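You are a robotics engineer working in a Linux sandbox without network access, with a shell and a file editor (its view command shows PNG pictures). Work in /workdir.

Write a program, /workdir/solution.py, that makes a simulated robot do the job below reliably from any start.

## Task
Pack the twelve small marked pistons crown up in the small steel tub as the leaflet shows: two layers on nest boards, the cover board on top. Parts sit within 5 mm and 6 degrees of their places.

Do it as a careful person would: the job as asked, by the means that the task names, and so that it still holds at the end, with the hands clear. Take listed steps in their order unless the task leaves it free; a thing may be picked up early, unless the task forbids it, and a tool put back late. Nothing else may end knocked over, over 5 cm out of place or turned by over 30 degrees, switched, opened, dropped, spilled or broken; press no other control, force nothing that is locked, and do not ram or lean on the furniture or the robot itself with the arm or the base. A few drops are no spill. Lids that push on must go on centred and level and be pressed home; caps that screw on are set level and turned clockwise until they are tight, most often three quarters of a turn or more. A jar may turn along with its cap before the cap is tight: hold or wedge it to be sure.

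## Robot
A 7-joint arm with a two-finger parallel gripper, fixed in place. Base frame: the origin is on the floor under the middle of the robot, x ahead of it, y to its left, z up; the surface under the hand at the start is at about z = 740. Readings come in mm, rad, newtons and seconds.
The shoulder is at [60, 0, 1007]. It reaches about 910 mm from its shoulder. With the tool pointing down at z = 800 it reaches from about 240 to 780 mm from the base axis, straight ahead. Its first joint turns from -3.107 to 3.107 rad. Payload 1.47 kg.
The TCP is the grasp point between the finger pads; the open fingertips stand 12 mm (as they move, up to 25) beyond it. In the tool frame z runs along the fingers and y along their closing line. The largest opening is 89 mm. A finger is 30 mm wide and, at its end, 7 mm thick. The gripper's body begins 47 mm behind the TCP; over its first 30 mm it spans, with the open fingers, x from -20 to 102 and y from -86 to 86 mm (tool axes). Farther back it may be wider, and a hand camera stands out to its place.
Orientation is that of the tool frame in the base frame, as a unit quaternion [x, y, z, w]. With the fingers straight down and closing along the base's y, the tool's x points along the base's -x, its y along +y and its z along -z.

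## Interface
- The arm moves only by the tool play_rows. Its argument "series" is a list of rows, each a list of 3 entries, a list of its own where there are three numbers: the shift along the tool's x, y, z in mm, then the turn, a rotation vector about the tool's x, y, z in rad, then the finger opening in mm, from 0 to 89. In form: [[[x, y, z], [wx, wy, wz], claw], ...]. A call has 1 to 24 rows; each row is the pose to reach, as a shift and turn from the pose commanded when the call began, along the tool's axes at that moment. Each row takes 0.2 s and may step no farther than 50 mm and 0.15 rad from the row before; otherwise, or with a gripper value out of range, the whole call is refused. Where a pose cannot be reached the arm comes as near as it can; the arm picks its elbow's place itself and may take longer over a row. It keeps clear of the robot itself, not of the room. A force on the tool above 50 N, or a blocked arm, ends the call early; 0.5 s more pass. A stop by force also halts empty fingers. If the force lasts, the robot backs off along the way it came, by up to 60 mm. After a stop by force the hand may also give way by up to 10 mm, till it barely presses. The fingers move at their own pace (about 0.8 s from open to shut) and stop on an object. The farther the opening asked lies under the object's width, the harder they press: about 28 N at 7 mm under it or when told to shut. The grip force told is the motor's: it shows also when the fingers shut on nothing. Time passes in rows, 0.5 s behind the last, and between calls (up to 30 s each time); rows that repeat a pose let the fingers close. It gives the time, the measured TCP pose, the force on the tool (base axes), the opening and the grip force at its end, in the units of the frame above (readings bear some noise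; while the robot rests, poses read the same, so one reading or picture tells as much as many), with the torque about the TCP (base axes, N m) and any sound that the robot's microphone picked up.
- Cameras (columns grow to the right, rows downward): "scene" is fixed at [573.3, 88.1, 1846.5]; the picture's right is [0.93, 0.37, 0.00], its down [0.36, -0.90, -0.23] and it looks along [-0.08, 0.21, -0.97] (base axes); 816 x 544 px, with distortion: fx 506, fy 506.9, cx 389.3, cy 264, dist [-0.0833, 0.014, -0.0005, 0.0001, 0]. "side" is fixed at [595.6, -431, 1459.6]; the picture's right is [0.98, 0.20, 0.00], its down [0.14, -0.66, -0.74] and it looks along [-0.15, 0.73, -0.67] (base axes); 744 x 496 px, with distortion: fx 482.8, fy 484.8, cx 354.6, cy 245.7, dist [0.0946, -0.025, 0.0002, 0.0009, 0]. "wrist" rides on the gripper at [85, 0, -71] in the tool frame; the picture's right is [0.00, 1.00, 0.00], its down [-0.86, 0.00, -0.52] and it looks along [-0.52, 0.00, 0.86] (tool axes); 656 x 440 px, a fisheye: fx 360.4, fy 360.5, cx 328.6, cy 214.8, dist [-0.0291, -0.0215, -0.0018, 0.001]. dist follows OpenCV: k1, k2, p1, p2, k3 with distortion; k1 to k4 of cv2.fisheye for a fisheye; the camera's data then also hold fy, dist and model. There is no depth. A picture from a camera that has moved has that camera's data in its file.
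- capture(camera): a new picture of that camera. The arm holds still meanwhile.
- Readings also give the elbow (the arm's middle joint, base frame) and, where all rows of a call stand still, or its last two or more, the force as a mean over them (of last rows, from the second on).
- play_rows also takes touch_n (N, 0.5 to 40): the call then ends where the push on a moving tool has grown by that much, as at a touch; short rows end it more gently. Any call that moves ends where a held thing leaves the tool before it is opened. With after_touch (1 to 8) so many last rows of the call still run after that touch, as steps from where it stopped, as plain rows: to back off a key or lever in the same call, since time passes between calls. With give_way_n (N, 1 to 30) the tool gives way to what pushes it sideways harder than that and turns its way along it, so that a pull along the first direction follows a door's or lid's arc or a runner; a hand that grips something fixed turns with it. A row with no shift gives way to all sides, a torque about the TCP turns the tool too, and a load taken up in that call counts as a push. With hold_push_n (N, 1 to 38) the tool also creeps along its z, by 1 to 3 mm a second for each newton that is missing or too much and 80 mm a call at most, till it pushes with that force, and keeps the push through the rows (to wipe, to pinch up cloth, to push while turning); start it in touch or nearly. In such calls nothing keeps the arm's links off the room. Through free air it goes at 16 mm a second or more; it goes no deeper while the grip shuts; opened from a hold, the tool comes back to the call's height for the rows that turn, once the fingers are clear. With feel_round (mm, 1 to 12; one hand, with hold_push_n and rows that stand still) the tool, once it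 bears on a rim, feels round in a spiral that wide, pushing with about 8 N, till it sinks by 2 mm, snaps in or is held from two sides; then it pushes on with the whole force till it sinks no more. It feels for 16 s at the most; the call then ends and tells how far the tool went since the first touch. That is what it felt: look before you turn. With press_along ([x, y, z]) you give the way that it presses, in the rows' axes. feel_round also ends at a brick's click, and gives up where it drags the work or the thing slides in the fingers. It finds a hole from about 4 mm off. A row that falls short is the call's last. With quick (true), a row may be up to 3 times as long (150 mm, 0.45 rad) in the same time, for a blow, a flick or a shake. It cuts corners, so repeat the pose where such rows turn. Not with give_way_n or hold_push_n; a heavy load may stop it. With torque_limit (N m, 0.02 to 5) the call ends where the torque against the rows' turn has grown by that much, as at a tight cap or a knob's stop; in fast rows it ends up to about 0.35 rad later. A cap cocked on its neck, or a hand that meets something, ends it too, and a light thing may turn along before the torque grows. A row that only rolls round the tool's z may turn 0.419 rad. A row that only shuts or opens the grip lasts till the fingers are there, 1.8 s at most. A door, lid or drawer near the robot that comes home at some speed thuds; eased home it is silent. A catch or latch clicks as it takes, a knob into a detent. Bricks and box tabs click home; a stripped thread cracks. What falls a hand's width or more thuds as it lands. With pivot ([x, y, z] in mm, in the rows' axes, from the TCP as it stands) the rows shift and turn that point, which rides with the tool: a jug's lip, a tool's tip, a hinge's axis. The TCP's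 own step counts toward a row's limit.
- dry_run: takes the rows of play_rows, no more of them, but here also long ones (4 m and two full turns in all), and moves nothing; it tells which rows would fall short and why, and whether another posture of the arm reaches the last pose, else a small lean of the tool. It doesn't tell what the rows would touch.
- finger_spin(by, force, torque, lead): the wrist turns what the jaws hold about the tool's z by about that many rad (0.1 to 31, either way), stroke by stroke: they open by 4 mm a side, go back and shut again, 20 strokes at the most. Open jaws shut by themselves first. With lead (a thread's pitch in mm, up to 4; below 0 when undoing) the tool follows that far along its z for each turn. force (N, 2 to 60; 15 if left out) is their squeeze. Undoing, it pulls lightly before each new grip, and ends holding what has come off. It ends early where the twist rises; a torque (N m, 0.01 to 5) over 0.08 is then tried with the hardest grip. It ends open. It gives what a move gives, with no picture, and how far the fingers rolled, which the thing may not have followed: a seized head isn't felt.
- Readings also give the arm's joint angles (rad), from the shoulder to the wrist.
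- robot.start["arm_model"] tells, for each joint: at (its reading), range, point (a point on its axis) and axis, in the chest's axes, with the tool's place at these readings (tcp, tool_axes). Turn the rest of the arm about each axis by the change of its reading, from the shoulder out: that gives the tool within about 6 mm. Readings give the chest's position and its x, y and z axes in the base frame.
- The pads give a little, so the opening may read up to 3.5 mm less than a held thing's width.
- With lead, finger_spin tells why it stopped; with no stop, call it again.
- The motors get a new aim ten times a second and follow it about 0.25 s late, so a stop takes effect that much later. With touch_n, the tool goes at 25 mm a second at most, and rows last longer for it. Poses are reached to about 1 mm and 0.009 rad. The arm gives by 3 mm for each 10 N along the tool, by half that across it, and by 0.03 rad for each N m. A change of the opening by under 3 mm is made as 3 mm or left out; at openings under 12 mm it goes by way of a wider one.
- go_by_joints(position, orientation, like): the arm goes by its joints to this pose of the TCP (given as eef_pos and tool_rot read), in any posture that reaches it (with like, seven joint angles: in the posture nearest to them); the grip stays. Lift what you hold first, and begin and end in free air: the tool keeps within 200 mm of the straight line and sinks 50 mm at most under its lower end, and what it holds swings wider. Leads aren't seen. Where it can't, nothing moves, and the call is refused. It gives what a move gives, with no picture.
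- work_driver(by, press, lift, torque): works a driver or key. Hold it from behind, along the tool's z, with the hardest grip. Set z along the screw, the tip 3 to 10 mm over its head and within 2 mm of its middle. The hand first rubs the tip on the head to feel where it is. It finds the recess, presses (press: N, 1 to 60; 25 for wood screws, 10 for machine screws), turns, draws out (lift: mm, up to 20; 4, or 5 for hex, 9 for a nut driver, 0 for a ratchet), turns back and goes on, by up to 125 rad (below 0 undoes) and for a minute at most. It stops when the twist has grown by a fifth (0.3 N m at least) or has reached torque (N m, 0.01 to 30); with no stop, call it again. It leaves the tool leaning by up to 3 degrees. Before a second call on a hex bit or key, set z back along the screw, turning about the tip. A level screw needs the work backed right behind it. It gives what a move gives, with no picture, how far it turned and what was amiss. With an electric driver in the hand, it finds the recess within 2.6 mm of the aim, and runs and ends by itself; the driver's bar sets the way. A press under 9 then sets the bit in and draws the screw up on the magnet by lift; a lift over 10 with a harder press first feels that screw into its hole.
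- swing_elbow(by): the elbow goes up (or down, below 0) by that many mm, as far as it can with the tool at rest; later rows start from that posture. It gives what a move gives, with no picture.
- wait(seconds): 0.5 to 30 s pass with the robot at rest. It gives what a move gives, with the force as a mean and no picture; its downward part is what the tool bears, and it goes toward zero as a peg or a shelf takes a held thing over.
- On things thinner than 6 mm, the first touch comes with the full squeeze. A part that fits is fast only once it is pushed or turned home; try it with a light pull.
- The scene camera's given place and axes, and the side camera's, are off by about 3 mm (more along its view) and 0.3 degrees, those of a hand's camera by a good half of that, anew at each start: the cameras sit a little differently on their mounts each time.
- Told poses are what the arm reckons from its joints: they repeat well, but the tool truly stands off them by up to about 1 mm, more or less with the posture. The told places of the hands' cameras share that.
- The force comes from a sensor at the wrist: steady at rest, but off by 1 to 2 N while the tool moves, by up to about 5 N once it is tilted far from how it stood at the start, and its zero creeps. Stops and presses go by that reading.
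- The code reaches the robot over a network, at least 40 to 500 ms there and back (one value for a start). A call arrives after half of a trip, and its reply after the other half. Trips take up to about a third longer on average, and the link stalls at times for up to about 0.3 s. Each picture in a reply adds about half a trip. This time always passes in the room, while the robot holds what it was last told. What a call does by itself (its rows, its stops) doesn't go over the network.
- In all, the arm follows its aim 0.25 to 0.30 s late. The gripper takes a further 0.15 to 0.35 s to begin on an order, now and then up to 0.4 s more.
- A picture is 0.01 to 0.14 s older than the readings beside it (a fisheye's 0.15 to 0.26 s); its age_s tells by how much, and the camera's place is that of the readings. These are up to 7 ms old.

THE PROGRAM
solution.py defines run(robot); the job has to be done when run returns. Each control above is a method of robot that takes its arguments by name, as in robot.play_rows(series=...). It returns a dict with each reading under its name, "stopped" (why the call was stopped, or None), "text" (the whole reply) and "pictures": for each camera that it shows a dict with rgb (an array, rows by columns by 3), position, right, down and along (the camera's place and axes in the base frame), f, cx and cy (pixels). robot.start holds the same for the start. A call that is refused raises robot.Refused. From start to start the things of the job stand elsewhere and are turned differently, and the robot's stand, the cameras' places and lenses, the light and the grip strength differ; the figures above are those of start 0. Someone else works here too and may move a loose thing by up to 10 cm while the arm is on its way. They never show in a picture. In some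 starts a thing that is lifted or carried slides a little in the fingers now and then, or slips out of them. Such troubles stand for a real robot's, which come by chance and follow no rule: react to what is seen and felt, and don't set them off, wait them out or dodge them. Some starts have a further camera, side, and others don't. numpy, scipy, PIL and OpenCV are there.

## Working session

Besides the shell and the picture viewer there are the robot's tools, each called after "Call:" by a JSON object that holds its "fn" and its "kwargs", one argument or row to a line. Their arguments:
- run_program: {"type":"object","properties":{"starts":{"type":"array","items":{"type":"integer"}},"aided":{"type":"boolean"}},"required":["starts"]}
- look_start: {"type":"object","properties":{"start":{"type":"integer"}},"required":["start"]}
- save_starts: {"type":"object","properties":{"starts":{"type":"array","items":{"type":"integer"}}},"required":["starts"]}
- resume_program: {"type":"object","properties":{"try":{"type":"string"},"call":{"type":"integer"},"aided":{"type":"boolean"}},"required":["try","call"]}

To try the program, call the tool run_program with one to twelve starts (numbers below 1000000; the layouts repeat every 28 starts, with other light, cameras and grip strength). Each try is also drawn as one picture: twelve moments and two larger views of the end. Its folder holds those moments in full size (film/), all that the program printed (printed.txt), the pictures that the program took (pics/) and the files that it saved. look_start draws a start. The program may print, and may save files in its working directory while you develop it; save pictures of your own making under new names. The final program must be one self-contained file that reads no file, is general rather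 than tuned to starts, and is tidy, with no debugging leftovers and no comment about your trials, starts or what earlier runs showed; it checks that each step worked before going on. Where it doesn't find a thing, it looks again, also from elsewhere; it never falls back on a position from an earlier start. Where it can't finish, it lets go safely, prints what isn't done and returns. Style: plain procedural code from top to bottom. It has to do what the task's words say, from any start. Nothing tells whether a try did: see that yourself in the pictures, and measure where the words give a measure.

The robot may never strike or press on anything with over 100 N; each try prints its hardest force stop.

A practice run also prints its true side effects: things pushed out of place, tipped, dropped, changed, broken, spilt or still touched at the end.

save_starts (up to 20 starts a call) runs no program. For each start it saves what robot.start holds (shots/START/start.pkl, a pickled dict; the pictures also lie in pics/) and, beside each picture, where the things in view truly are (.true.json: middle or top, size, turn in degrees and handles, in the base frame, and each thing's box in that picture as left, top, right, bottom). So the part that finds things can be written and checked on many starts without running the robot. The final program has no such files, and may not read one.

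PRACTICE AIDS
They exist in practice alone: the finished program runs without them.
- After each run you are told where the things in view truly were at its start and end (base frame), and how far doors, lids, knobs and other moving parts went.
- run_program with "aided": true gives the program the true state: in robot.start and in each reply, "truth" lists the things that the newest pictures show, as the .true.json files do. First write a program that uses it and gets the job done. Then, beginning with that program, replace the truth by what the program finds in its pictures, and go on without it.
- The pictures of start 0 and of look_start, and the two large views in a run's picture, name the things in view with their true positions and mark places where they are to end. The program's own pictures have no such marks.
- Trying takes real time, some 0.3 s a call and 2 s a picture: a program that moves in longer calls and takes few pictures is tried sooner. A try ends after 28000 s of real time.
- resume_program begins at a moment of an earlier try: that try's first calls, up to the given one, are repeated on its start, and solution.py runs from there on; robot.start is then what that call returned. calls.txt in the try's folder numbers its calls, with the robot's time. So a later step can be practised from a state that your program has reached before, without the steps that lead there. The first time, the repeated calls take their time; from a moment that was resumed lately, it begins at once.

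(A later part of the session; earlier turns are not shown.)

```bash
cd /workdir && cat dev/p3.py dev/p4.py
```

```text
# ---------------------------------------------------------------- measuring things by their edges

def circle(radius, z, count, centre=(0.0, 0.0)):
    """An outline: rows of point, tangent and outward direction."""
    a = np.linspace(0, 2 * np.pi, count, endpoint=False)
    out = np.stack([np.cos(a), np.sin(a), np.zeros(count)], -1)
    return np.hstack([out * radius + [*centre, z], np.cross(UP, out), out])


def straight(a, b, out, spacing):
    points = np.linspace(a, b, int(np.linalg.norm(b - a) / spacing))
    return np.hstack([points, np.tile([*unit(b - a), *out], (len(points), 1))])


def rectangle(half, z):
    sides = []
    for out in np.array([[1.0, 0, 0], [0, 1.0, 0], [-1.0, 0, 0], [0, -1.0, 0]]):
        middle, along = out * [*half, 0] + z * UP, np.cross(UP, out) * [*(half - 7), 0]
        sides.append(straight(middle - along, middle + along, out, 8.0))
    return np.vstack(sides)


def eye(view, T):
    return carry(inverse(T), view['pose'][:3, 3])


def facing(view, T, line):
    """For each point of an outline, the cosine between its outward direction and the way to the camera."""
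    return (line[:, 6:] * unit(eye(view, T) - line[:, :3])).sum(1)


def find_edges(view, T, line, kind, span):
    """Looks across an outline for its edge. Gives the model points, their pixels as found and the normals."""
    key, sign, spread = EDGE_KINDS[kind]
    pixels, ahead, outside = (project(view, carry(T, line[:, :3] + by)) for by in (0, line[:, 3:6], line[:, 6:]))
    tangent = ahead - pixels
    normal = unit(tangent[:, ::-1] * [-1, 1])
    normal *= np.where((normal * (outside - pixels)).sum(1, keepdims=True) < 0, -1, 1)
    steps = np.arange(-2 * span - 6, 2 * span + 7) / 2
    across = pixels[:, None] + steps[:, None] * normal[:, None]
    strips = np.array([sample(view[key], across + k * tangent[:, None]) for k in np.linspace(-spread, spread, 7)])
    profile = strips.max(0) if key == 'chroma' else strips.mean(0)
    kernel = np.arange(-5, 6) / 2
    kernel = (kernel ** 2 - 1 if kind == 'groove' else kernel) * np.exp(-kernel ** 2 / 2)
    kernel = sign * (kernel - kernel.mean()) / np.abs(kernel).sum()
    response, steps = cv2.filter2D(profile, -1, kernel[None])[:, 5:-5], steps[5:-5]
    best = (response * (1 - 0.5 * (steps / (span + 1)) ** 2)).argmax(1).clip(1, len(steps) - 2)
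    before, peak, after = (response[np.arange(len(line)), best + k] for k in (-1, 0, 1))
    offset = steps[best] + np.clip((before - after) / np.minimum(before - 2 * peak + after, -1e-6) / 4, -0.5, 0.5)
    visible = sample(view['seen'], pixels[:, None])[:, 0] > 0.9
    level = sample(view['light'], across).mean(1)
    good = visible & (peak > 0.4 + 0.012 * level) & (np.abs(offset) < span)
    return line[good, :3], (pixels + offset[:, None] * normal)[good], normal[good], visible.sum()


def gather(view, T, outlines, span):
    found = [find_edges(view, T, line, kind, span) for line, kind in outlines(view, T) if len(line)]
    found.append((np.zeros((0, 3)), np.zeros((0, 2)), np.zeros((0, 2)), 0))
    return [np.vstack([f[k] for f in found]) for k in range(3)] + [sum(f[3] for f in found)]


def misfit(view, T, edges):
    return ((project(view, carry(T, edges[0])) - edges[1]) * edges[2]).sum(1)


def nudge(T, change):
    """The pose shifted and turned along its own axes."""
    return T @ frame(change[:3], turn(change[3:]))


def solve(misses, sigma, width, so_far):
    """The change that best explains the misses (in pixels); outliers are dropped and sigma holds each part back."""
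    sigma = np.asarray(sigma, float)
    first = misses(np.zeros(len(sigma)))
    slope = np.column_stack([(misses(row * 1e-4) - first) / 1e-4 for row in np.diag(sigma)])
    x = np.zeros(len(sigma))
    for scale in width * np.array([4.0, 2.0, 1.5, 1.0, 1.0, 1.0]):
        weight = np.clip(1 - ((first + slope @ x) / scale) ** 2, 0, 1) ** 2
        x = -np.linalg.solve(slope.T @ (slope * weight[:, None]) + np.eye(len(x)),
                             slope.T @ (weight * first) + so_far / sigma)
    return x * sigma, first + slope @ x


def refine(views, T, outlines, sigma, spans=(7, 4, 2, 2)):
    """Fits a pose to the edges in the views. Also gives the share of the visible outline that agrees with it."""
    total, share = np.zeros(6), 0.0
    for span in spans:
        edges = [gather(view, T, outlines, span) for view in views]
        if sum(len(e[0]) for e in edges) < 12:
            return T, 0.0
        change, left = solve(lambda c: np.hstack([misfit(v, nudge(T, c), e) for v, e in zip(views, edges)]),
                             sigma, 0.75 * span, total)
        T, total = nudge(T, change), total + change
        share = (np.abs(left) < 1.2).sum() / sum(e[3] for e in edges)
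    return T, share


def tub_outlines(view, T):
    line = rectangle(TUB_OUTSIDE, -3.0)
    return [(line[facing(view, T, line) < 0.03], 'rim')]


def cover_outlines(view, T):
    line = rectangle(BOARD, 0.0)
    return [(line[facing(view, T, line) < 0.1], 'wood')]


def pocket_outlines(pockets):
    return lambda view, T: [(circle(POCKET_RADIUS, 0.0, 40, centre), 'hollow') for centre in pockets]


def nest_outlines(view, T):
    return cover_outlines(view, T) + pocket_outlines(POCKETS)(view, T)


def silhouette(view, T):
    """The outline of a piston against what lies behind it. Its frame sits in its middle, z towards the crown."""
    x, y, z = eye(view, T)
    lines = []
    for end in (1, -1):
        line = circle(RADIUS, end * (HEIGHT / 2 - 0.5), 72)
        line = line[facing(view, T, line) * (end * z - HEIGHT / 2) < 0]
        line[:, 8] = end
        lines.append(line)
    if np.hypot(x, y) > RADIUS + 5:
        for a in np.arctan2(y, x) + np.array([1, -1]) * np.arccos(RADIUS / np.hypot(x, y)):
            out = np.array([np.cos(a), np.sin(a), 0.0])
            lines.append(straight(RADIUS * out - 20 * UP, RADIUS * out + 20 * UP, out, 3.0))
    return [(np.vstack(lines), 'outline')]


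def crown_outlines(view, T):
    return [(circle(BOWL_RADIUS, HEIGHT / 2, 32), 'hollow'), (circle(RADIUS - 0.4, HEIGHT / 2, 60), 'face')]


def skirt_outlines(view, T):
    return [(circle(RADIUS + 0.1, HEIGHT / 2, 60), 'face')]


def upright_outlines(view, T):
    grooves = np.vstack([circle(RADIUS, HEIGHT / 2 - depth, 72) for depth in GROOVES])
    return crown_outlines(view, T) + silhouette(view, T) + [(grooves[facing(view, T, grooves) > 0.25], 'groove')]


END_OUTLINES = {'up': crown_outlines, 'down': skirt_outlines}
BOARD_OUTLINES = {'nest': nest_outlines, 'cover': cover_outlines}


def fit_mount(views, cover):
    """Finds how the wrist camera really sits from views of the cover that differ only by a roll of the wrist."""
    total = np.zeros(12)
    sigma = [3.0, 3.0, 4.0, 0.005, 0.005, 0.005, 20.0, 20.0, 0.1, 0.003, 0.003, 0.1]
    for span in (10, 6, 3, 2, 2):
        def posed(view, change):
            return dict(view, pose=nudge(view['pose'], (total + change)[:6]))

        edges = [gather(posed(view, 0), nudge(cover, total[6:]), cover_outlines, span) for view in views]
        change, left = solve(lambda c: np.hstack([misfit(posed(v, c), nudge(cover, (total + c)[6:]), e)
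                                                  for v, e in zip(views, edges)]), sigma, 0.75 * span, total)
        total += change
    return nudge(np.eye(4), total[:6]), (np.abs(left) < 1.0).sum() / max(sum(e[3] for e in edges), 100)
# ---------------------------------------------------------------- where the hand can be

def hand_points(opening):
    parts = finger_parts(opening) + [prism(*part, 8.0) for part in BODY]
    lens = prism(*LENS, 9.0)
    return np.vstack(parts + [lens + [CAMERA[0], 0, 0], lens * [1, 0.7, 1] + [CAMERA[0] - 36, 0, -15]])


def posture(T):
    """With the elbow up: how far the wrist is from the shoulder, how much it is bent and how far it is rolled."""
    along = T[:3, 2]
    flange = T[:3, 3] - 247.0 * along
    forearm = unit(flange - SHOULDER)
    for _ in range(3):
        away = unit(forearm - (forearm @ along) * along)
        line = flange - 76.0 * away - SHOULDER
        span, line = np.linalg.norm(line), unit(line)
        droop = np.arccos(np.clip((351.0 ** 2 + span ** 2 - 297.7 ** 2) / (702.0 * span), -1, 1)) + 0.22
        forearm = np.cos(droop) * line + np.sin(droop) * unit(line[2] * line - UP)
    return span, np.arccos(forearm @ along), np.arctan2(T[:3, 1] @ away, T[:3, 0] @ away)


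def twist(T):
    """The heading of the hand against the way from the shoulder; half a turn lies beyond the last joint's range."""
    return wrap(heading_of(T) - azimuth(T[:3, 3]))


def within_reach(T):
    span, bend, roll = posture(T)
    return 250 < span < SPAN and bend > 0.2 and abs(roll) < 2.65 and abs(twist(T)) < 2.7


def eased(T):
    """The pose, leaned outwards as far as the arm's length demands."""
    axis = unit(np.cross(T[:3, 3] - SHOULDER, UP))
    for _ in range(4):
        T = frame(T[:3, 3], turn(axis * max(posture(T)[0] - SPAN, 0) / 230) @ T[:3, :3])
    return T


def blocks(skip=None, tub=None):
    """The table, the tub's four walls and all else, as rows of x, y, yaw, half length, half width, rounding and top."""
    rows = [[0, 0, 0, 3000, 3000, 0, TABLE]]

    def add(T, half, rounding, top):
        rows.append([T[0, 3], T[1, 3], yaw_of(T), *half, rounding, top])

    middle, wall = (TUB_OUTSIDE + TUB_INSIDE) / 2, (TUB_OUTSIDE - TUB_INSIDE) / 2
    tub = world['tub'] if tub is None else tub
    for side in (1, -1):
        add(tub @ flat(side * middle[0], 0, 0), (wall[0], TUB_OUTSIDE[1]), 0, RIM)
        add(tub @ flat(0, side * middle[1], 0), (TUB_OUTSIDE[0], wall[1]), 0, RIM)
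    for thing in world['boards'] + world['stack'][-1:] + world['pistons'] + list(world['packed'].values()):
        T = thing['pose']
        if thing is skip:
            continue
        if thing['kind'] in THICKNESS:
            add(T, BOARD, 0, box_corners(T, BOARD, 0, 0)[:, 2].max())
            add(T, TAB[:2], 0, T[2, 3] + TAB[2])
        elif thing['kind'] == 'lying':
            add(flat(*T[:3, 3], np.arctan2(T[1, 2], T[0, 2])), (HEIGHT / 2, RADIUS), 0, T[2, 3] + RADIUS)
        else:
            add(T, (0, 0), RADIUS, T[2, 3] + HEIGHT / 2)
    return np.array(rows)


def map_value(key, points):
    cells = (points[:, :2] - SHOULDER[:2] + MAP_HALF) / MAP_STEP
    return sample(world[key], cells.clip(0, 2 * MAP_HALF / MAP_STEP)[None])[0]


def gaps(points, obstacles):
    """How far each point is beside each obstacle, and how far above it."""
    x, y, yaw, half_u, half_v, rounding, top = obstacles.T
    dx, dy = points[:, :1] - x, points[:, 1:2] - y
    u = np.abs(dx * np.cos(yaw) + dy * np.sin(yaw)) - half_u
    v = np.abs(dy * np.cos(yaw) - dx * np.sin(yaw)) - half_v
    return np.hypot(u.clip(0), v.clip(0)) + np.minimum(np.maximum(u, v), 0) - rounding, points[:, 2:] - top


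def clearance(points, obstacles):
    """The least gap between the points and the obstacles. Off the table there is only room higher up."""
    room = (25 + 0.4 * (points[:, 2] - TABLE) - map_value('beyond', points)).min()
    return np.maximum(*gaps(points[points[:, 2] < obstacles[:, 6].max() + 20], obstacles)).min(initial=room)


def best_tool(places, grip, opening, obstacles, least=2.5):
    """Of the places for a thing held with this grip, the best for the hand, as a cost and the tool's pose."""
    hand, best = hand_points(opening), (np.inf, None)
    for place in places:
        T = place @ inverse(grip)
        if within_reach(shifted(T, 10 * UP)):
            gap = clearance(carry(T, hand), obstacles)
            cost = 6.0 / min(gap, 15.0) + 0.1 * abs(twist(T)) if gap > least else np.inf
            if cost < best[0]:
                best = (cost, T)
    return best


def any_yaw(T, step=15):
    return [flat(*T[:3, 3], yaw) for yaw in yaw_of(T) + np.radians(np.arange(0, 360, step))]


def grip_of(lean, middle):
    """The pose in the tool's frame of a level thing whose origin lies at this x and z between the pads."""
    return frame([middle[0], 0.0, middle[1]], aim(0.0, lean).T)


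def piston_grips():
    """Ways to hold a standing piston by its upper end, the best first, each with a cost."""
    grips = []
    for lean in np.radians([0, 5, 10, 16, 24, 32, 40, -5, -10, -16]):
        for depth in (20.0, 16.0, 12.0):
            for shift in (0.0, 7.0, -7.0):
                middle = (shift - (HEIGHT - depth) / 2 * np.sin(lean),
                          fingertip(2 * RADIUS) + (HEIGHT / 2 - depth) * np.cos(lean))
                if abs(shift) + depth * abs(np.sin(lean)) / 2 < 11:
                    grips.append((2 * abs(lean) + 0.015 * (20 - depth) ** 2 + 0.05 * abs(shift), grip_of(lean, middle)))
    return sorted(grips, key=lambda grip: grip[0])


def middle_grip(lean):
    """The grip with the pads over a piston's middle, which holds it standing or lying."""
    return grip_of(lean, (0.0, fingertip(2 * RADIUS) - 9.0))


def board_grips():
    """Ways to hold a board by the faces or the ends of its tab, each with a cost and the width between the pads."""
    grips = []
    for lean in np.radians([0, 8, 16, 24, 32, 40, -8, -16]):
        depth = (fingertip(6.0) * np.cos(lean) + 15 * abs(np.sin(lean)) - 10.0) / np.cos(lean)
        for quarter in range(4):
            grip = grip_of(lean, (0.0, depth)) @ flat(0, 0, -13.0, quarter * np.pi / 2)
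            grips.append((1.5 * abs(lean) + 1.5 * (quarter % 2), grip, 2 * TAB[1 - quarter % 2]))
    return grips


def board_place(kind):
    return shifted(world['tub'], (BOARD_TOPS[len(world['stack'])] - RIM) * UP)


def piston_place(pocket):
    return world['stack'][-1]['pose'] @ flat(*POCKETS[pocket], HEIGHT / 2 - POCKET_DEPTH)


def plan_board(board):
    """The best grip with which the hand can both take the board and lay it in the tub, and its width."""
    place = board_place(board['kind'])
    places = [place] if board['kind'] == 'cover' else [place, place @ flat(0, 0, 0, np.pi)]
    obstacles, options = blocks(board), []
    for cost, grip, width in board_grips():
        cost += best_tool([board['pose']], grip, width + 20, obstacles)[0]
        more, tool = best_tool(places, grip, width + 10, obstacles)
        options.append((cost + more, grip, width, tool))
    return min(options, key=lambda option: option[0])


def plan_draw(board):
    """The tool's pose with a fingertip in a pocket of the board, and the way to draw it nearer without turning it."""
    middle, obstacles, options = board['pose'][:3, 3], blocks(board), []
    outline = carry(board['pose'], rectangle(BOARD, 0.0)[:, :3])
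    for centre in POCKETS:
        hook = carry(board['pose'], [*centre, 0])
        way = unit(hook - middle)
        gain = way @ unit((SHOULDER - middle) * [1, 1, 0])
        crowding = max(-gaps(outline + DRAW * way, obstacles[1:])[0].min(), 0)
        for lean in np.radians([16, 24, 32, 40]) if gain > 0.5 else []:
            places = [flat(*hook - 5.5 * UP, azimuth(hook))]
            cost, tool = best_tool(places, grip_of(lean, (-15.0, fingertip(0.0))), 0.0, obstacles)
            options.append((cost + lean - 2 * gain + 0.05 * crowding, tool, (DRAW + 22) * way))
    return min(options, key=lambda option: option[0])[1:]


def in_tub(T):
    return (np.abs(carry(inverse(world['tub']), T[:3, 3])[:2]) < TUB_INSIDE).all()


def pick_opening(piston):
    return 2 * RADIUS + (7 if in_tub(piston['pose']) else 17)


def pick_tool(piston, grip):
    return best_tool(any_yaw(piston['pose']), grip, pick_opening(piston), blocks(piston))


def pocket_options(place, obstacles, slack):
    """The best grips for setting a piston in a pocket, as cost, grip and the tool's pose."""
    places, options = any_yaw(shifted(place, DROP * UP)), []
    for cost, grip in piston_grips():
        if not options or cost + 0.4 < options[0][0] + slack:
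            more, tool = best_tool(places, grip, RELEASE, obstacles)
            options = sorted(options + [(cost + more, grip, tool)], key=lambda option: option[0])
    return [option for option in options if option[0] < options[0][0] + slack]


def plan_piston(pockets):
    """A pocket, an upright piston and a grip that suits both; pistons astray in the tub and far ones go first."""
    pistons = [p for p in world['pistons'] if p['kind'] == 'up']
    pistons.sort(key=lambda p: -np.linalg.norm(p['pose'][:2, 3] - SHOULDER[:2]) - 1000 * in_tub(p['pose']))
    for pocket in pockets if pistons else []:
        for _, grip, tool in pocket_options(piston_place(pocket), blocks(), 1.0):
            for piston in pistons:
                if pick_tool(piston, grip)[0] < 1.6:
                    return pocket, piston, grip, tool
    return None


def plan_pull():
    """How far the tub has to come nearer for the hand to reach well into all its corners."""
    tub, best = world['tub'], (np.inf, 0.0)
    towards = unit((SHOULDER - tub[:3, 3]) * [1, 1, 0])
    foot = np.vstack([rectangle(TUB_INSIDE + 4, 0.0)[:, :3], box_corners(np.eye(4), TUB_INSIDE + 4, 0, 0)])
    for pull in (0.0, 15.0, 25.0, 35.0, 44.0):
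        moved = shifted(tub, pull * towards)
        if pull and gaps(carry(moved, foot), blocks()[5:])[0].min() < 3:
            break
        places = [moved @ flat(u, v, BOARD_TOPS[0] + HEIGHT / 2 - POCKET_DEPTH - RIM) for u, v in POCKETS[:4]]
        worst = max(min([9.0] + [o[0] for o in pocket_options(p, blocks(tub=moved)[:5], 0.01)]) for p in places)
        best = min(best, (worst, pull))
        if worst < 2.4:
            break
    return best[1] * towards


def turning_spot(piston):
    """The nearest free place, with a heading, where the hand has room to turn a piston over."""
    obstacles, hand = blocks(piston), hand_points(2 * RADIUS + 14)
    spots = np.array([polar(world['ahead'] + a, r, TABLE + HEIGHT / 2)
                      for a in np.arange(-1.1, 1.1, 0.06) for r in range(400, 661, 30)])
    spots = spots[(map_value('within', spots) > 75) & (gaps(spots, obstacles[1:])[0].min(1) > 60)]
    for spot in sorted(spots, key=lambda s: np.linalg.norm(s - piston['pose'][:3, 3])):
        if in_tub(flat(*spot)):
            continue
        for heading in np.radians([90, -90, 65, -65, 115, -115]):
            place = flat(*spot, azimuth(spot) + heading)
            tools = [place @ inverse(middle_grip(lean)) for lean in (TURN_FROM, TURN_FROM + np.pi / 2)]
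            if all(within_reach(shifted(T, 40 * UP)) and clearance(carry(T, hand), obstacles[1:]) > 14 for T in tools):
                return place
    raise Trouble('there is no free place to turn a piston over')
```

```bash
cd /workdir && cat dev/p5.py; cat dev/h.py
```

```text
# ---------------------------------------------------------------- moving and looking

def note(reply):
    arm['tool'] = frame(reply['eef_pos'], Rotation.from_quat(reply['tool_rot']).as_matrix())
    arm['width'] = reply['gripper_width']
    return reply


def between(A, B, t):
    """A pose on the straight way from A to B; the wrist rolls the way that stays within its range."""
    p = A[:3, 3] + t * (B[:3, 3] - A[:3, 3])
    first, last = (turn(-heading_of(T) * UP) @ T[:3, :3] for T in (A, B))
    heading = azimuth(p) + twist(A) + t * (twist(B) - twist(A))
    return frame(p, turn(heading * UP) @ first @ turn(t * Rotation.from_matrix(first.T @ last).as_rotvec()))


def stride(A, B):
    """The way from A to B, in rows at full speed."""
    return max(np.linalg.norm(B[:3, 3] - A[:3, 3]) / 45,
               Rotation.from_matrix(A[:3, :3].T @ B[:3, :3]).magnitude() / 0.135)


def line_to(A, B, pace=1.0):
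    count = int(max(stride(A, B), abs(twist(B) - twist(A)) / 0.135) / pace) + 1
    while True:
        poses = [between(A, B, k / count) for k in range(count + 1)]
        if max(stride(a, b) for a, b in zip(poses, poses[1:])) <= pace * 1.02:
            return poses[1:]
        count += 1


def play(robot, poses, **options):
    """Runs through the poses, with the opening last asked for. Gives the reply of the last call."""
    for first in range(0, len(poses), 24):
        steps = [inverse(arm['tool']) @ T for T in poses[first:first + 24]]
        series = [[T[:3, 3].tolist(), Rotation.from_matrix(T[:3, :3]).as_rotvec().tolist(), arm['opening']]
                  for T in steps]
        reply = note(robot.play_rows(series=series, **options))
        if reply['stopped']:
            break
    return reply


def glide(robot, poses):
    """Moves through free air along the poses."""
    path = [arm['tool']]
    for T in poses:
        path += line_to(path[-1], T)
    stopped = play(robot, path[1:])['stopped']
    if stopped:
        raise Trouble(f'a move was stopped: {stopped}')
    check_hold()


def raised(T):
    """The pose, eased and lifted so far that the hand and its load pass over all things on the table."""
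    points = hand_points(arm['width'])[::3]
    if arm['load']:
        points = np.vstack([points, carry(arm['load']['grip'], arm['load']['corners'])])
    for _ in range(3):
        T = eased(shifted(T, max(CEILING - carry(T, points)[:, 2].min(), 0) * UP))
    return T


def plumb(T, low, high):
    """Poses straight above T, from one height over it to another."""
    return [eased(shifted(T, h * UP)) for h in np.linspace(low, high, int(abs(high - low) / 30) + 2)]


def travel(robot, goal):
    """Goes straight up, then across to the goal or, if that lies low, to a place above it."""
    start, rise = arm['tool'], raised(arm['tool'])[2, 3] - arm['tool'][2, 3]
    poses = plumb(start, 0, rise)[1:] + plumb(start, rise, rise)[:1] if rise > 3 else [start]
    goal = raised(goal)
    glide(robot, poses + [raised(T) for T in line_to(poses[-1], goal, 0.9)] + [goal])


def come_down(robot, goal, height):
    """Goes over the goal and down to that height above it."""
    top = raised(goal)[2, 3] - goal[2, 3]
    glide(robot, [raised(T) for T in line_to(arm['tool'], raised(goal), 0.9)]
          + plumb(goal, top, top)[:1] + plumb(goal, top, min(height, top)))


def feel_down(robot, goal, step, force):
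    """Goes on to the goal in short steps and stops at a touch. Tells how far above the goal the hand ends."""
    start = arm['tool']
    count = int(np.linalg.norm(goal[:3, 3] - start[:3, 3]) / step) + 1
    play(robot, [eased(between(start, goal, (k + 1) / count)) for k in range(count)], touch_n=force)
    check_hold()
    return arm['tool'][2, 3] - goal[2, 3]


def set_fingers(robot, opening):
    arm['opening'] = float(opening)
    play(robot, [arm['tool']])
    if opening > arm['width'] + 3:
        note(robot.wait(seconds=0.6))


def grasp(robot, thing, grip, width):
    """Shuts the fingers on a thing of that width and makes it the hand's load."""
    set_fingers(robot, max(width - 12, 0))
    if arm['width'] > width + 2.5:
        note(robot.wait(seconds=0.6))
    if not width - 3.5 < arm['width'] < width + 2.5:
        raise Trouble(f'the fingers shut to {arm["width"]} mm instead of {width} mm')
    if thing['kind'] in THICKNESS:
        corners = box_corners(np.eye(4), BOARD, -THICKNESS[thing['kind']], 0)
    else:
        corners = np.vstack([circle(RADIUS, end * HEIGHT / 2, 12)[:, :3] for end in (1, -1)])
    arm['load'] = {'kind': thing['kind'], 'grip': grip, 'width': arm['width'], 'corners': corners, 'origin': arm['tool']}


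def check_hold():
    if arm['load'] and arm['width'] < arm['load']['width'] - 3:
        raise Trouble('the load has left the fingers')


def release(robot, margin):
    width, arm['load'] = arm['load']['width'], None
    set_fingers(robot, width + margin)


def look(robot):
    return prepare_wrist(robot.capture(camera='wrist')['pictures']['wrist'], arm['width'])


def look_down(robot, point, height, back=0.0):
    """A picture straight down from that height, taken from over a point or so far nearer to the robot."""
    R = aim(azimuth(point), np.radians(31))
    lens = np.array([point[0], point[1], height]) - polar(azimuth(point), back, 0) + SHOULDER * [1, 1, 0]
    travel(robot, frame(lens - R @ CAMERA, R))
    return look(robot)


def viewing(T, point):
    """The pose, raised and shifted so that the camera sees the point ahead of the fingers and their load."""
    for _ in range(3):
        T = raised(T)
        lens, ray = carry(T, CAMERA), T[:3, :3] @ [-np.sin(0.2), 0, np.cos(0.2)]
        T = shifted(T, point - lens - ray * (point[2] - lens[2]) / ray[2])
    return T
import sys,glob,json,pickle,os,time
sys.path.insert(0,'/workdir/dev')
src=''.join(open(f).read()+'\n\n' for f in sorted(glob.glob('/workdir/dev/p[1-9].py')))
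exec(compile(src,'sol','exec'))
import geo
save=geo.save
arm['mount']=np.eye(4)
CAMAX=Rotation.from_matrix(np.column_stack([[0,1,0],[-0.857,0,-0.515],[-0.515,0,0.857]])).as_matrix()
def load(path,opening=89):
    c=geo.loadpic(path)
    if 'wrist' not in path: return prepare(c)
    return prepare_wrist(c,opening)
arm['camera']=frame(CAMERA,CAMAX)
def gam(im,g=.6): return (255*(np.clip(im,0,255)/255.)**g).astype(np.uint8)
def orth(v,T,half,step,key='rgb'): return sample(v[key],project(v,grid(T,half,step)))[::-1]
def wr(run): return sorted(glob.glob(f'/workdir/runs/{run}/pics/*wrist.png'))
S9=(1,2,4,7,8,10,12,14,15,18,26,27)
def tile(ims,n):
    h=max(i.shape[0] for i in ims); w=max(i.shape[1] for i in ims)
    ims=[np.pad(i if i.ndim==3 else np.dstack([i]*3),((0,h-i.shape[0]),(0,w-i.shape[1]),(0,0))) for i in ims]
    while len(ims)%n: ims.append(np.zeros_like(ims[0]))
    return np.vstack([np.hstack(ims[i:i+n]) for i in range(0,len(ims),n)]).astype(np.uint8)
def draw(v,T,outl,span=2,k=2,o=None,g=.6):
    if o is None: o=cv2.resize(gam(v['rgb'],g),None,fx=k,fy=k,interpolation=cv2.INTER_CUBIC)
    e=gather(v,T,outl,span); m=misfit(v,T,e)
    for line,kind in outl(v,T):
        for q in project(v,carry(T,line[:,:3])): cv2.circle(o,tuple(((q+.5)*k).astype(int)),1,(0,0,255),-1)
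    for q,x in zip(e[1],m): cv2.circle(o,tuple(((q+.5)*k).astype(int)),1,(0,255,0) if abs(x)<1 else (255,0,0),-1)
    return o
def ps(T): return f"({T[0,3]:.1f},{T[1,3]:.1f},{T[2,3]:.1f} yaw {np.degrees(yaw_of(T)):.1f} tilt {np.degrees(np.arccos(min(1,abs(T[2,2])))):.1f})"
```

```bash
cd /workdir && cat dev/p6.py
```

```text
# ---------------------------------------------------------------- taking stock

def begin(robot):
    """Finds from the scene camera where the table is and brings the hand over it."""
    note(robot.start)
    camera = inverse(arm['tool']) @ prepare(robot.start['pictures']['wrist'])['pose']
    arm.update(camera=camera, mount=np.eye(4), opening=14.0, load=None)
    T, half = flat(*SHOULDER[:2], TABLE), (800, 800)
    green = mosaic([prepare(robot.start['pictures']['scene'])], T, half, 8.0, 'green')[0]
    places = grid(T, half, 8.0)[..., :2] - SHOULDER[:2]
    radius = np.linalg.norm(places, axis=-1)
    x, y = unit(places)[(green > 0.5) & (radius > 350) & (radius < 800)].sum(0)
    ahead = world['ahead'] = np.arctan2(y, x)
    R = aim(ahead, np.radians(31))
    note(robot.go_by_joints(position=polar(ahead, 560, 1140).tolist(), like=[ahead, 0.0, 0.0, 1.3, 0.0, 1.0, 0.0],
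                            orientation=Rotation.from_matrix(R).as_quat().tolist()))


def set_tub(pose):
    """Takes a new pose of the tub, keeping its label side, and moves what lies in it along."""
    if 'tub' in world:
        if abs(wrap(yaw_of(pose) - yaw_of(world['tub']))) > np.pi / 2:
            pose = pose @ flat(0, 0, 0, np.pi)
        for thing in world['stack'] + list(world['packed'].values()):
            thing['pose'] = pose @ inverse(world['tub']) @ thing['pose']
    world['tub'] = pose


def wanted():
    """How many boards and pistons are not yet packed."""
    layers = len(world['stack'])
    return 3 - layers, 0 if layers == 3 else 12 - 6 * max(layers - 1, 0) - len(world['packed'])


def survey(robot):
    """Looks over the table, from more places as long as something is missing, and lists the loose things."""
    arm['opening'] = 14.0
    views, found, middle = [], [], polar(world['ahead'], 520, 0)
    for side, radius in ((0.5, 590), (0, 610), (-0.5, 610), (-0.3, 760), (-0.75, 480), (0, 450), (0.8, 480), (0.35, 740)):
        views.append(look_down(robot, polar(world['ahead'] + side, radius, 0), 1250))
        if len(views) < 3:
            continue
        tub, score = detect_tub(views, middle, 450)
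        if score < 0.5:
            continue
        set_tub(flat(*refine(views, tub, tub_outlines, LEVEL)[0][:2, 3], RIM, yaw_of(tub)))
        map_table(views)
        outside = [without_tub(view) for view in views]
        world['boards'] = detect_boards(outside, middle, 620)
        for view in outside[len(found):]:
            found.append(detect_standing(view, flat(*view['pose'][:2, 3], TABLE + HEIGHT / 2), (420, 420)))
        world['pistons'] = [p for p in world['pistons'] if in_tub(p['pose'])]
        for piston in sorted(sum(found, []), key=lambda p: -p['steepness']):
            if all(apart(piston['pose'], other['pose']) > 40 for other in world['pistons']):
                world['pistons'].append(piston)
        if len(world['boards']) >= wanted()[0] and len(world['pistons']) >= wanted()[1]:
            break
    if 'tub' not in world:
        raise Trouble('the tub is not to be seen')
    print(f'{len(world["boards"])} loose boards and {len(world["pistons"])} loose pistons in {len(views)} views')
    return views


def calibrate(robot):
    """Measures how the wrist camera sits on the hand, with the cover board as a target."""
    covers = [board['pose'] for board in world['boards'] if board['kind'] == 'cover']
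    if not covers:
        raise Trouble('the cover board is not to be seen')
    views = []
    for roll in (-2.1, 0.0, 2.1):
        travel(robot, frame([*covers[0][:2, 3], CEILING + 26], aim(azimuth(covers[0][:3, 3]) + roll)))
        views.append(look(robot))
    mount, share = fit_mount(views, covers[0])
    if share < 0.6:
        raise Trouble('the cover board is not where it was')
    arm['mount'] = arm['mount'] @ mount
    world['calibrated'] = True


def find_label(robot, views):
    """Turns the tub's pose so that the wall with the label lies towards -v."""
    for attempt in range(3):
        front, back = label_contrast(views, world['tub'])
        if front or back:
            in_front = front > back if front and back else front > 1.4 if front else back < 1.4
            world['tub'] = world['tub'] @ flat(0, 0, 0, 0.0 if in_front else np.pi)
            world['labelled'] = True
            return
        places = carry(world['tub'], [[0, side * (230 + 30 * attempt), 0] for side in (1, -1)])
        views = [look_down(robot, min(places, key=lambda p: np.linalg.norm(p - SHOULDER)), 1200)]
    raise Trouble('the label of the tub is not to be seen')


def look_into_tub(robot):
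    for _ in range(3):
        view = look_down(robot, world['tub'][:3, 3], 1140, 50)
        pose, share = refine([view], world['tub'], tub_outlines, LEVEL)
        if share > 0.6 and apart(pose, world['tub']) < 20:
            set_tub(flat(*pose[:2, 3], RIM, yaw_of(pose)))
            return view
        set_tub(detect_tub([view], world['tub'][:3, 3], 280)[0])
    raise Trouble('the tub cannot be made out')


def wood_share(view, T, half):
    wood, seen = patch(view, T, half, 2.0, 'wood', 'seen')
    return (wood * seen).sum() / max(seen.sum(), 1.0)


def check_board(view):
    """Adds the next board to the stack if it lies in the tub as it should."""
    kind = 'cover' if len(world['stack']) == 2 else 'nest'
    place = board_place(kind)
    if wood_share(view, place, BOARD - 25) < 0.75:
        return
    pose, share = refine([view], place, BOARD_OUTLINES[kind], [3.0, 3.0, 4.0, 0.03, 0.03, 0.03])
    miss = np.abs(box_corners(pose, BOARD, 0, 0) - box_corners(place, BOARD, 0, 0)).max()
    print(f'{kind}: share {share:.2f} miss {miss:.1f}', np.round((inverse(place) @ pose)[:3, 3], 1))
    if share > 0.6 and miss < 5:
        world['stack'].append({'kind': kind, 'pose': flat(*pose[:3, 3], yaw_of(pose))})
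        world['packed'] = {}


def check_pockets(view):
    """Sorts the pistons in the tub into packed and astray, and gives the pockets that are free."""
    nest, rest = world['stack'][-1], copy_of(view)
    pistons = detect_standing(view, shifted(nest['pose'], (HEIGHT / 2 - POCKET_DEPTH + 2) * UP), TUB_INSIDE + 10)
    for piston in pistons:
        hide_piston(rest, piston['pose'])
    nest['pose'] = refine([rest], nest['pose'], nest_outlines, [2.0, 2.0, 0.01, 1e-6, 1e-6, 0.01], (4, 2, 2))[0]
    world['packed'], world['pistons'] = {}, [p for p in world['pistons'] if not in_tub(p['pose'])]
    notes = []
    for piston in pistons:
        misses = [piston['pose'][:3, 3] - piston_place(k)[:3, 3] for k in range(len(POCKETS))]
        pocket = int(np.argmin(np.linalg.norm(misses, axis=1)))
        notes.append((pocket, np.round(misses[pocket], 1).tolist()))
        if piston['kind'] == 'up' and np.hypot(*misses[pocket][:2]) < 2.8 and misses[pocket][2] < 3.5:
            world['packed'][pocket] = piston
        else:
            world['pistons'].append(piston)
    print('   ', sorted(notes))
    return [k for k, centre in enumerate(POCKETS)
            if k not in world['packed'] and wood_share(rest, nest['pose'] @ flat(*centre, 0), (20, 20)) > 0.8]


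def inspect_tub(robot):
    """Looks what lies in the tub, and gives the free pockets."""
    view = look_into_tub(robot)
    if len(world['stack']) < 3 and len(world['packed']) == (6 if world['stack'] else 0):
        check_board(view)
    return check_pockets(view) if len(world['stack']) in (1, 2) else []


# ---------------------------------------------------------------- handling

def forget(key, thing):
    world[key] = [other for other in world[key] if other is not thing]


def take(robot, thing, tool, width):
    """Comes down on a thing with the fingers open and grasps it."""
    come_down(robot, tool, 50)
    if feel_down(robot, tool, 5.0, 5) > 3:
        raise Trouble('the fingers met something on their way down')
    grasp(robot, thing, inverse(arm['tool']) @ thing['pose'], width)


def pull_tub(robot, by):
    """Takes the tub by its near wall and draws it towards the robot."""
    walls = [world['tub'] @ flat(0, 0, 0, k * np.pi / 2) @ flat(0, TUB_INSIDE[1 - k % 2] + 4, 0) for k in range(4)]
    wall = min(walls, key=lambda T: np.linalg.norm(T[:3, 3] - SHOULDER))
    tool = best_tool(any_yaw(wall, 180), grip_of(0.0, (0.0, 4.0)), 30.0, blocks()[:1])[1]
    if tool is None:
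        raise Trouble('the wall of the tub is out of reach')
    arm['opening'] = 30.0
    travel(robot, tool)
    if feel_down(robot, tool, 5.0, 5) > 3:
        raise Trouble('the fingers met something at the wall of the tub')
    set_fingers(robot, 0)
    feel_down(robot, shifted(arm['tool'], by), 4.0, 30)
    set_fingers(robot, 30)
    set_tub(shifted(world['tub'], (arm['tool'][:3, 3] - tool[:3, 3]) * [1, 1, 0]))


def draw_board(robot, board):
    """Hooks a fingertip into a pocket of a far board and draws it nearer."""
    tool, way = plan_draw(board)
    if tool is None:
        raise Trouble('a board lies out of reach')
    arm['opening'] = 0.0
    travel(robot, tool)
    come_down(robot, tool, 50)
    if feel_down(robot, tool, 5.0, 5) > 3:
        raise Trouble('the fingertip met something above the pocket')
    feel_down(robot, shifted(tool, way), 5.0, 10)
    moved = (arm['tool'][:3, 3] - tool[:3, 3]) @ unit(way) - (np.linalg.norm(way) - DRAW)
    board['pose'] = shifted(board['pose'], max(moved, 0) * unit(way))
    glide(robot, [shifted(arm['tool'], -6 * unit(way))])


def measure_board_in_hand(robot):
    view, load = look(robot), arm['load']
    pose, share = refine([view], view['tool'] @ load['grip'], BOARD_OUTLINES[load['kind']],
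                         [3.0, 3.0, 3.0, 0.04, 0.04, 0.03], (14, 8, 4, 2, 2))
    grip = inverse(view['tool']) @ pose
    d = inverse(load['grip']) @ grip
    print(f'  in hand {share:.2f}', np.round(d[:3, 3], 1), np.round(np.degrees(Rotation.from_matrix(d[:3, :3]).as_rotvec()), 1))
    if share < 0.5:
        raise Trouble('the board cannot be made out in the hand')
    load['grip'] = grip
    return pose


def pack_board(robot):
    """Lays the next board in the tub."""
    kind = 'cover' if len(world['stack']) == 2 else 'nest'
    boards = [board for board in world['boards'] if board['kind'] == kind]
    if not boards:
        raise Trouble(f'no {kind} board is to be seen')
    board = min(boards, key=lambda b: (plan_board(b)[0], np.linalg.norm(b['pose'][:3, 3] - SHOULDER)))
    arm['opening'] = 26.0
    view = look_down(robot, board['pose'][:3, 3], 1060, 40)
    view = without_tub(view)
    near = [b for b in detect_boards([view], board['pose'][:3, 3], 230) if b['kind'] == kind]
    pose = min((b['pose'] for b in near), key=lambda T: apart(T, board['pose']), default=board['pose'])
    pose, share = refine([view], pose, BOARD_OUTLINES[kind], LEVEL, (10, 6, 3, 2, 2))
    if share < 0.6 or apart(pose, board['pose']) > 30:
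        raise Trouble(f'the {kind} board is not where it was')
    board['pose'] = pose
    cost, grip, width, goal = plan_board(board)
    if cost == np.inf:
        print('draw')
        return draw_board(robot, board)
    place = goal @ grip
    print(f'{kind}: lean {np.degrees(lean_of(goal)):.0f} width {width} share {share:.2f}')
    arm['opening'] = float(width + 20)
    take(robot, board, pose @ inverse(grip), width)
    travel(robot, goal)
    measure_board_in_hand(robot)
    goal = place @ inverse(arm['load']['grip'])
    come_down(robot, goal, RIM + 8 + THICKNESS[kind] - place[2, 3])
    feel_down(robot, shifted(goal, 5 * UP), 5.0, 6)
    left = feel_down(robot, shifted(goal, -2 * UP), 1.2, 3)
    pose = measure_board_in_hand(robot)
    miss = np.abs(box_corners(pose, BOARD, 0, 0) - box_corners(place, BOARD, 0, 0))[:, 2].max()
    print(f'  left {left:.1f} miss {miss:.1f}')
    if miss > 5:
        raise Trouble(f'the {kind} board did not go down into the tub')
    release(robot, 10)
    forget('boards', board)


def take_piston(robot, piston, grip):
    """Looks at a standing piston from close by and grasps it."""
    arm['opening'] = pick_opening(piston)
    tool = pick_tool(piston, grip)[1]
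    travel(robot, viewing(tool, piston['pose'][:3, 3] + 30 * UP))
    view = look(robot)
    near = [p for p in detect_standing(view, piston['pose'], (45, 45)) if apart(p['pose'], piston['pose']) < 8]
    if not near or near[0]['kind'] != piston['kind']:
        raise Trouble('a piston is not where it was')
    middle = near[0]['pose'][:3, 3]
    piston['pose'] = flat(*middle, heading_of(tool))
    take(robot, piston, piston['pose'] @ inverse(grip), 2 * RADIUS)


def aim_at_pocket(robot, pocket, tool):
    """Measures the held piston and the pocket in one picture, and gives the tool's pose with the piston seated."""
    nest, load = world['stack'][-1], arm['load']
    travel(robot, viewing(tool, carry(nest['pose'], [*POCKETS[pocket], 0])))
    view = look(robot)
    pose, share = refine([view], view['tool'] @ load['grip'], upright_outlines,
                         [3.0, 1.0, 5.0, 0.005, 0.05, 1e-6], (14, 8, 4, 2, 2))
    d = inverse(view['tool'] @ load['grip']) @ pose
    if share < 0.5:
        raise Trouble('the piston cannot be made out in the hand')
    load['grip'] = inverse(view['tool']) @ pose
    for T in [pose] + [piston['pose'] for piston in world['packed'].values()]:
        hide_piston(view, T)
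    free = [centre for k, centre in enumerate(POCKETS) if k not in world['packed']]
    board = refine([view], nest['pose'], pocket_outlines(free), [3.0, 3.0, 0.01, 1e-6, 1e-6, 0.01], (6, 3, 2))[0]
    board, seen = refine([view], board, pocket_outlines([POCKETS[pocket]]), [1.0, 1.0, 0.01, 1e-6, 1e-6, 1e-6], (2, 2))
    if seen < 0.55 or wood_share(view, board @ flat(*POCKETS[pocket], 0), (20, 20)) < 0.9:
        raise Trouble('the pocket is not where it was')
    print(f'  hand {share:.2f}', np.round(d[:3, 3], 1), np.round(np.degrees(Rotation.from_matrix(d[:3, :3]).as_rotvec()), 1),
          f'pocket {seen:.2f}', np.round((board - nest['pose'])[:2, 3], 1), end=' ')
    nest['pose'] = board
    place = flat(*piston_place(pocket)[:3, 3], heading_of(tool))
    return place @ inverse(load['grip'])


def pack_piston(robot, pocket, piston, grip, tool):
    """Sets an upright piston in a pocket."""
    print(f'pocket {pocket} lean {np.degrees(lean_of(tool)):.0f} tw {np.degrees(twist(tool)):.0f}', end='')
    take_piston(robot, piston, grip)
    seated = aim_at_pocket(robot, pocket, tool)
    come_down(robot, seated, HEIGHT + 8)
    if feel_down(robot, shifted(seated, (POCKET_DEPTH + 4) * UP), 5.0, 5) > 5:
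        raise Trouble('the piston met something above its pocket')
    left = feel_down(robot, shifted(seated, DROP * UP), 1.0, 3)
    print(f'left {left:.1f}', np.round((arm['tool'] - seated)[:2, 3], 1), end=' ')
    if left > 2.2:
        down = arm['tool'][:3, :3].T @ -UP
        reply = play(robot, [arm['tool']] * 2, hold_push_n=8, feel_round=3, press_along=down.tolist())
        print('FEEL', reply['stopped'], np.round((arm['tool'] - seated)[:3, 3], 1), end=' ')
        check_hold()
        if arm['tool'][2, 3] - seated[2, 3] > DROP + 2.2:
            raise Trouble('the piston did not go into its pocket')
    print()
    release(robot, RELEASE - 2 * RADIUS)
    forget('pistons', piston)


def set_down(robot, goal):
    """Lowers the load from a little above the goal until it stands."""
    if feel_down(robot, shifted(goal, 5 * UP), 5.0, 5) < 2:
        feel_down(robot, shifted(goal, -4 * UP), 1.2, 3)


def pitch(robot, place, first, last, lifts):
    """Leans the hand from one angle to another about the middle of a piston."""
    leans = np.linspace(first, last, int(abs(last - first) / 0.12) + 2)
    tools = [shifted(place, lifts * UP) @ inverse(middle_grip(lean)) for lean in leans]
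    glide(robot, tools[:1] + tools)


def quarter_turn(robot, place, lean, lying):
    """With the fingers open round a piston at the place, tips it over by a quarter turn."""
    before, after = (shifted(place, (RADIUS - HEIGHT / 2) * k * UP) for k in (lying, not lying))
    pitch(robot, before, lean, TURN_FROM, 0)
    grasp(robot, {'kind': 'lying'}, middle_grip(TURN_FROM), 2 * RADIUS)
    pitch(robot, place, TURN_FROM, TURN_FROM + np.pi / 2, 20)
    set_down(robot, after @ inverse(middle_grip(TURN_FROM + np.pi / 2)))
    release(robot, 12)


def prepare_piston(robot):
    """Brings a piston that cannot be packed as it stands to a free place and turns it crown up there."""
    grips = [grip for _, grip in piston_grips()]
    for piston in sorted(world['pistons'], key=lambda p: (not in_tub(p['pose']), p['kind'] == 'up')):
        grip = next((g for g in grips if pick_tool(piston, g)[0] < 1.2), None)
        if grip is not None:
            break
    else:
        raise Trouble('no piston can be taken')
    place = turning_spot(piston)
    print('prepare', piston['kind'], np.round(piston['pose'][:2, 3]), np.round(place[:2, 3]), round(np.degrees(wrap(yaw_of(place) - azimuth(place[:3, 3])))))
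    take_piston(robot, piston, grip)
    goal = place @ inverse(arm['load']['grip'])
    travel(robot, goal)
    come_down(robot, goal, 30)
    set_down(robot, goal)
    release(robot, 12)
    if piston['kind'] == 'down':
        quarter_turn(robot, place, lean_of(goal), False)
        quarter_turn(robot, place, TURN_FROM + np.pi / 2, True)
    piston.update(kind='up', pose=place)


def let_go(robot):
    """Puts back what the hand holds, opens it and lifts it clear."""
    load = arm['load']
    if load and arm['width'] > load['width'] - 3:
        travel(robot, load['origin'])
        come_down(robot, load['origin'], 50)
        set_down(robot, load['origin'])
    arm['load'] = None
    set_fingers(robot, min(arm['width'] + 7, 89))
    travel(robot, arm['tool'])


# ---------------------------------------------------------------- the job

def next_step(robot):
    """Looks into the tub and does the next step of the leaflet."""
    arm['opening'] = max(arm['opening'], RELEASE) if world['stack'] else 89.0
    free = inspect_tub(robot)
    if len(world['stack']) == 3:
        return
    if not world['stack'] and not world.get('pulled'):
        world['pulled'], by = True, plan_pull()
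        if by.any():
            print('pull', by)
            return pull_tub(robot, by)
    if not world['stack'] or len(world['packed']) == 6:
        return pack_board(robot)
    plan = plan_piston(free)
    if plan:
        return pack_piston(robot, *plan)
    return prepare_piston(robot)


def run(robot):
    begin(robot)
    troubles, unsure = 0, True
    for _ in range(70):
        try:
            if unsure:
                if troubles:
                    let_go(robot)
                views = survey(robot)
                if not world.get('labelled'):
                    find_label(robot, views)
                if not world.get('calibrated'):
                    calibrate(robot)
                unsure = False
            next_step(robot)
        except (Trouble, robot.Refused) as trouble:
            print('Trouble:', trouble)
            troubles, unsure = troubles + 1, True
        if len(world['stack']) == 3 or troubles > 3:
            break
    print('end', len(world['stack']), len(world['packed']), troubles)
```

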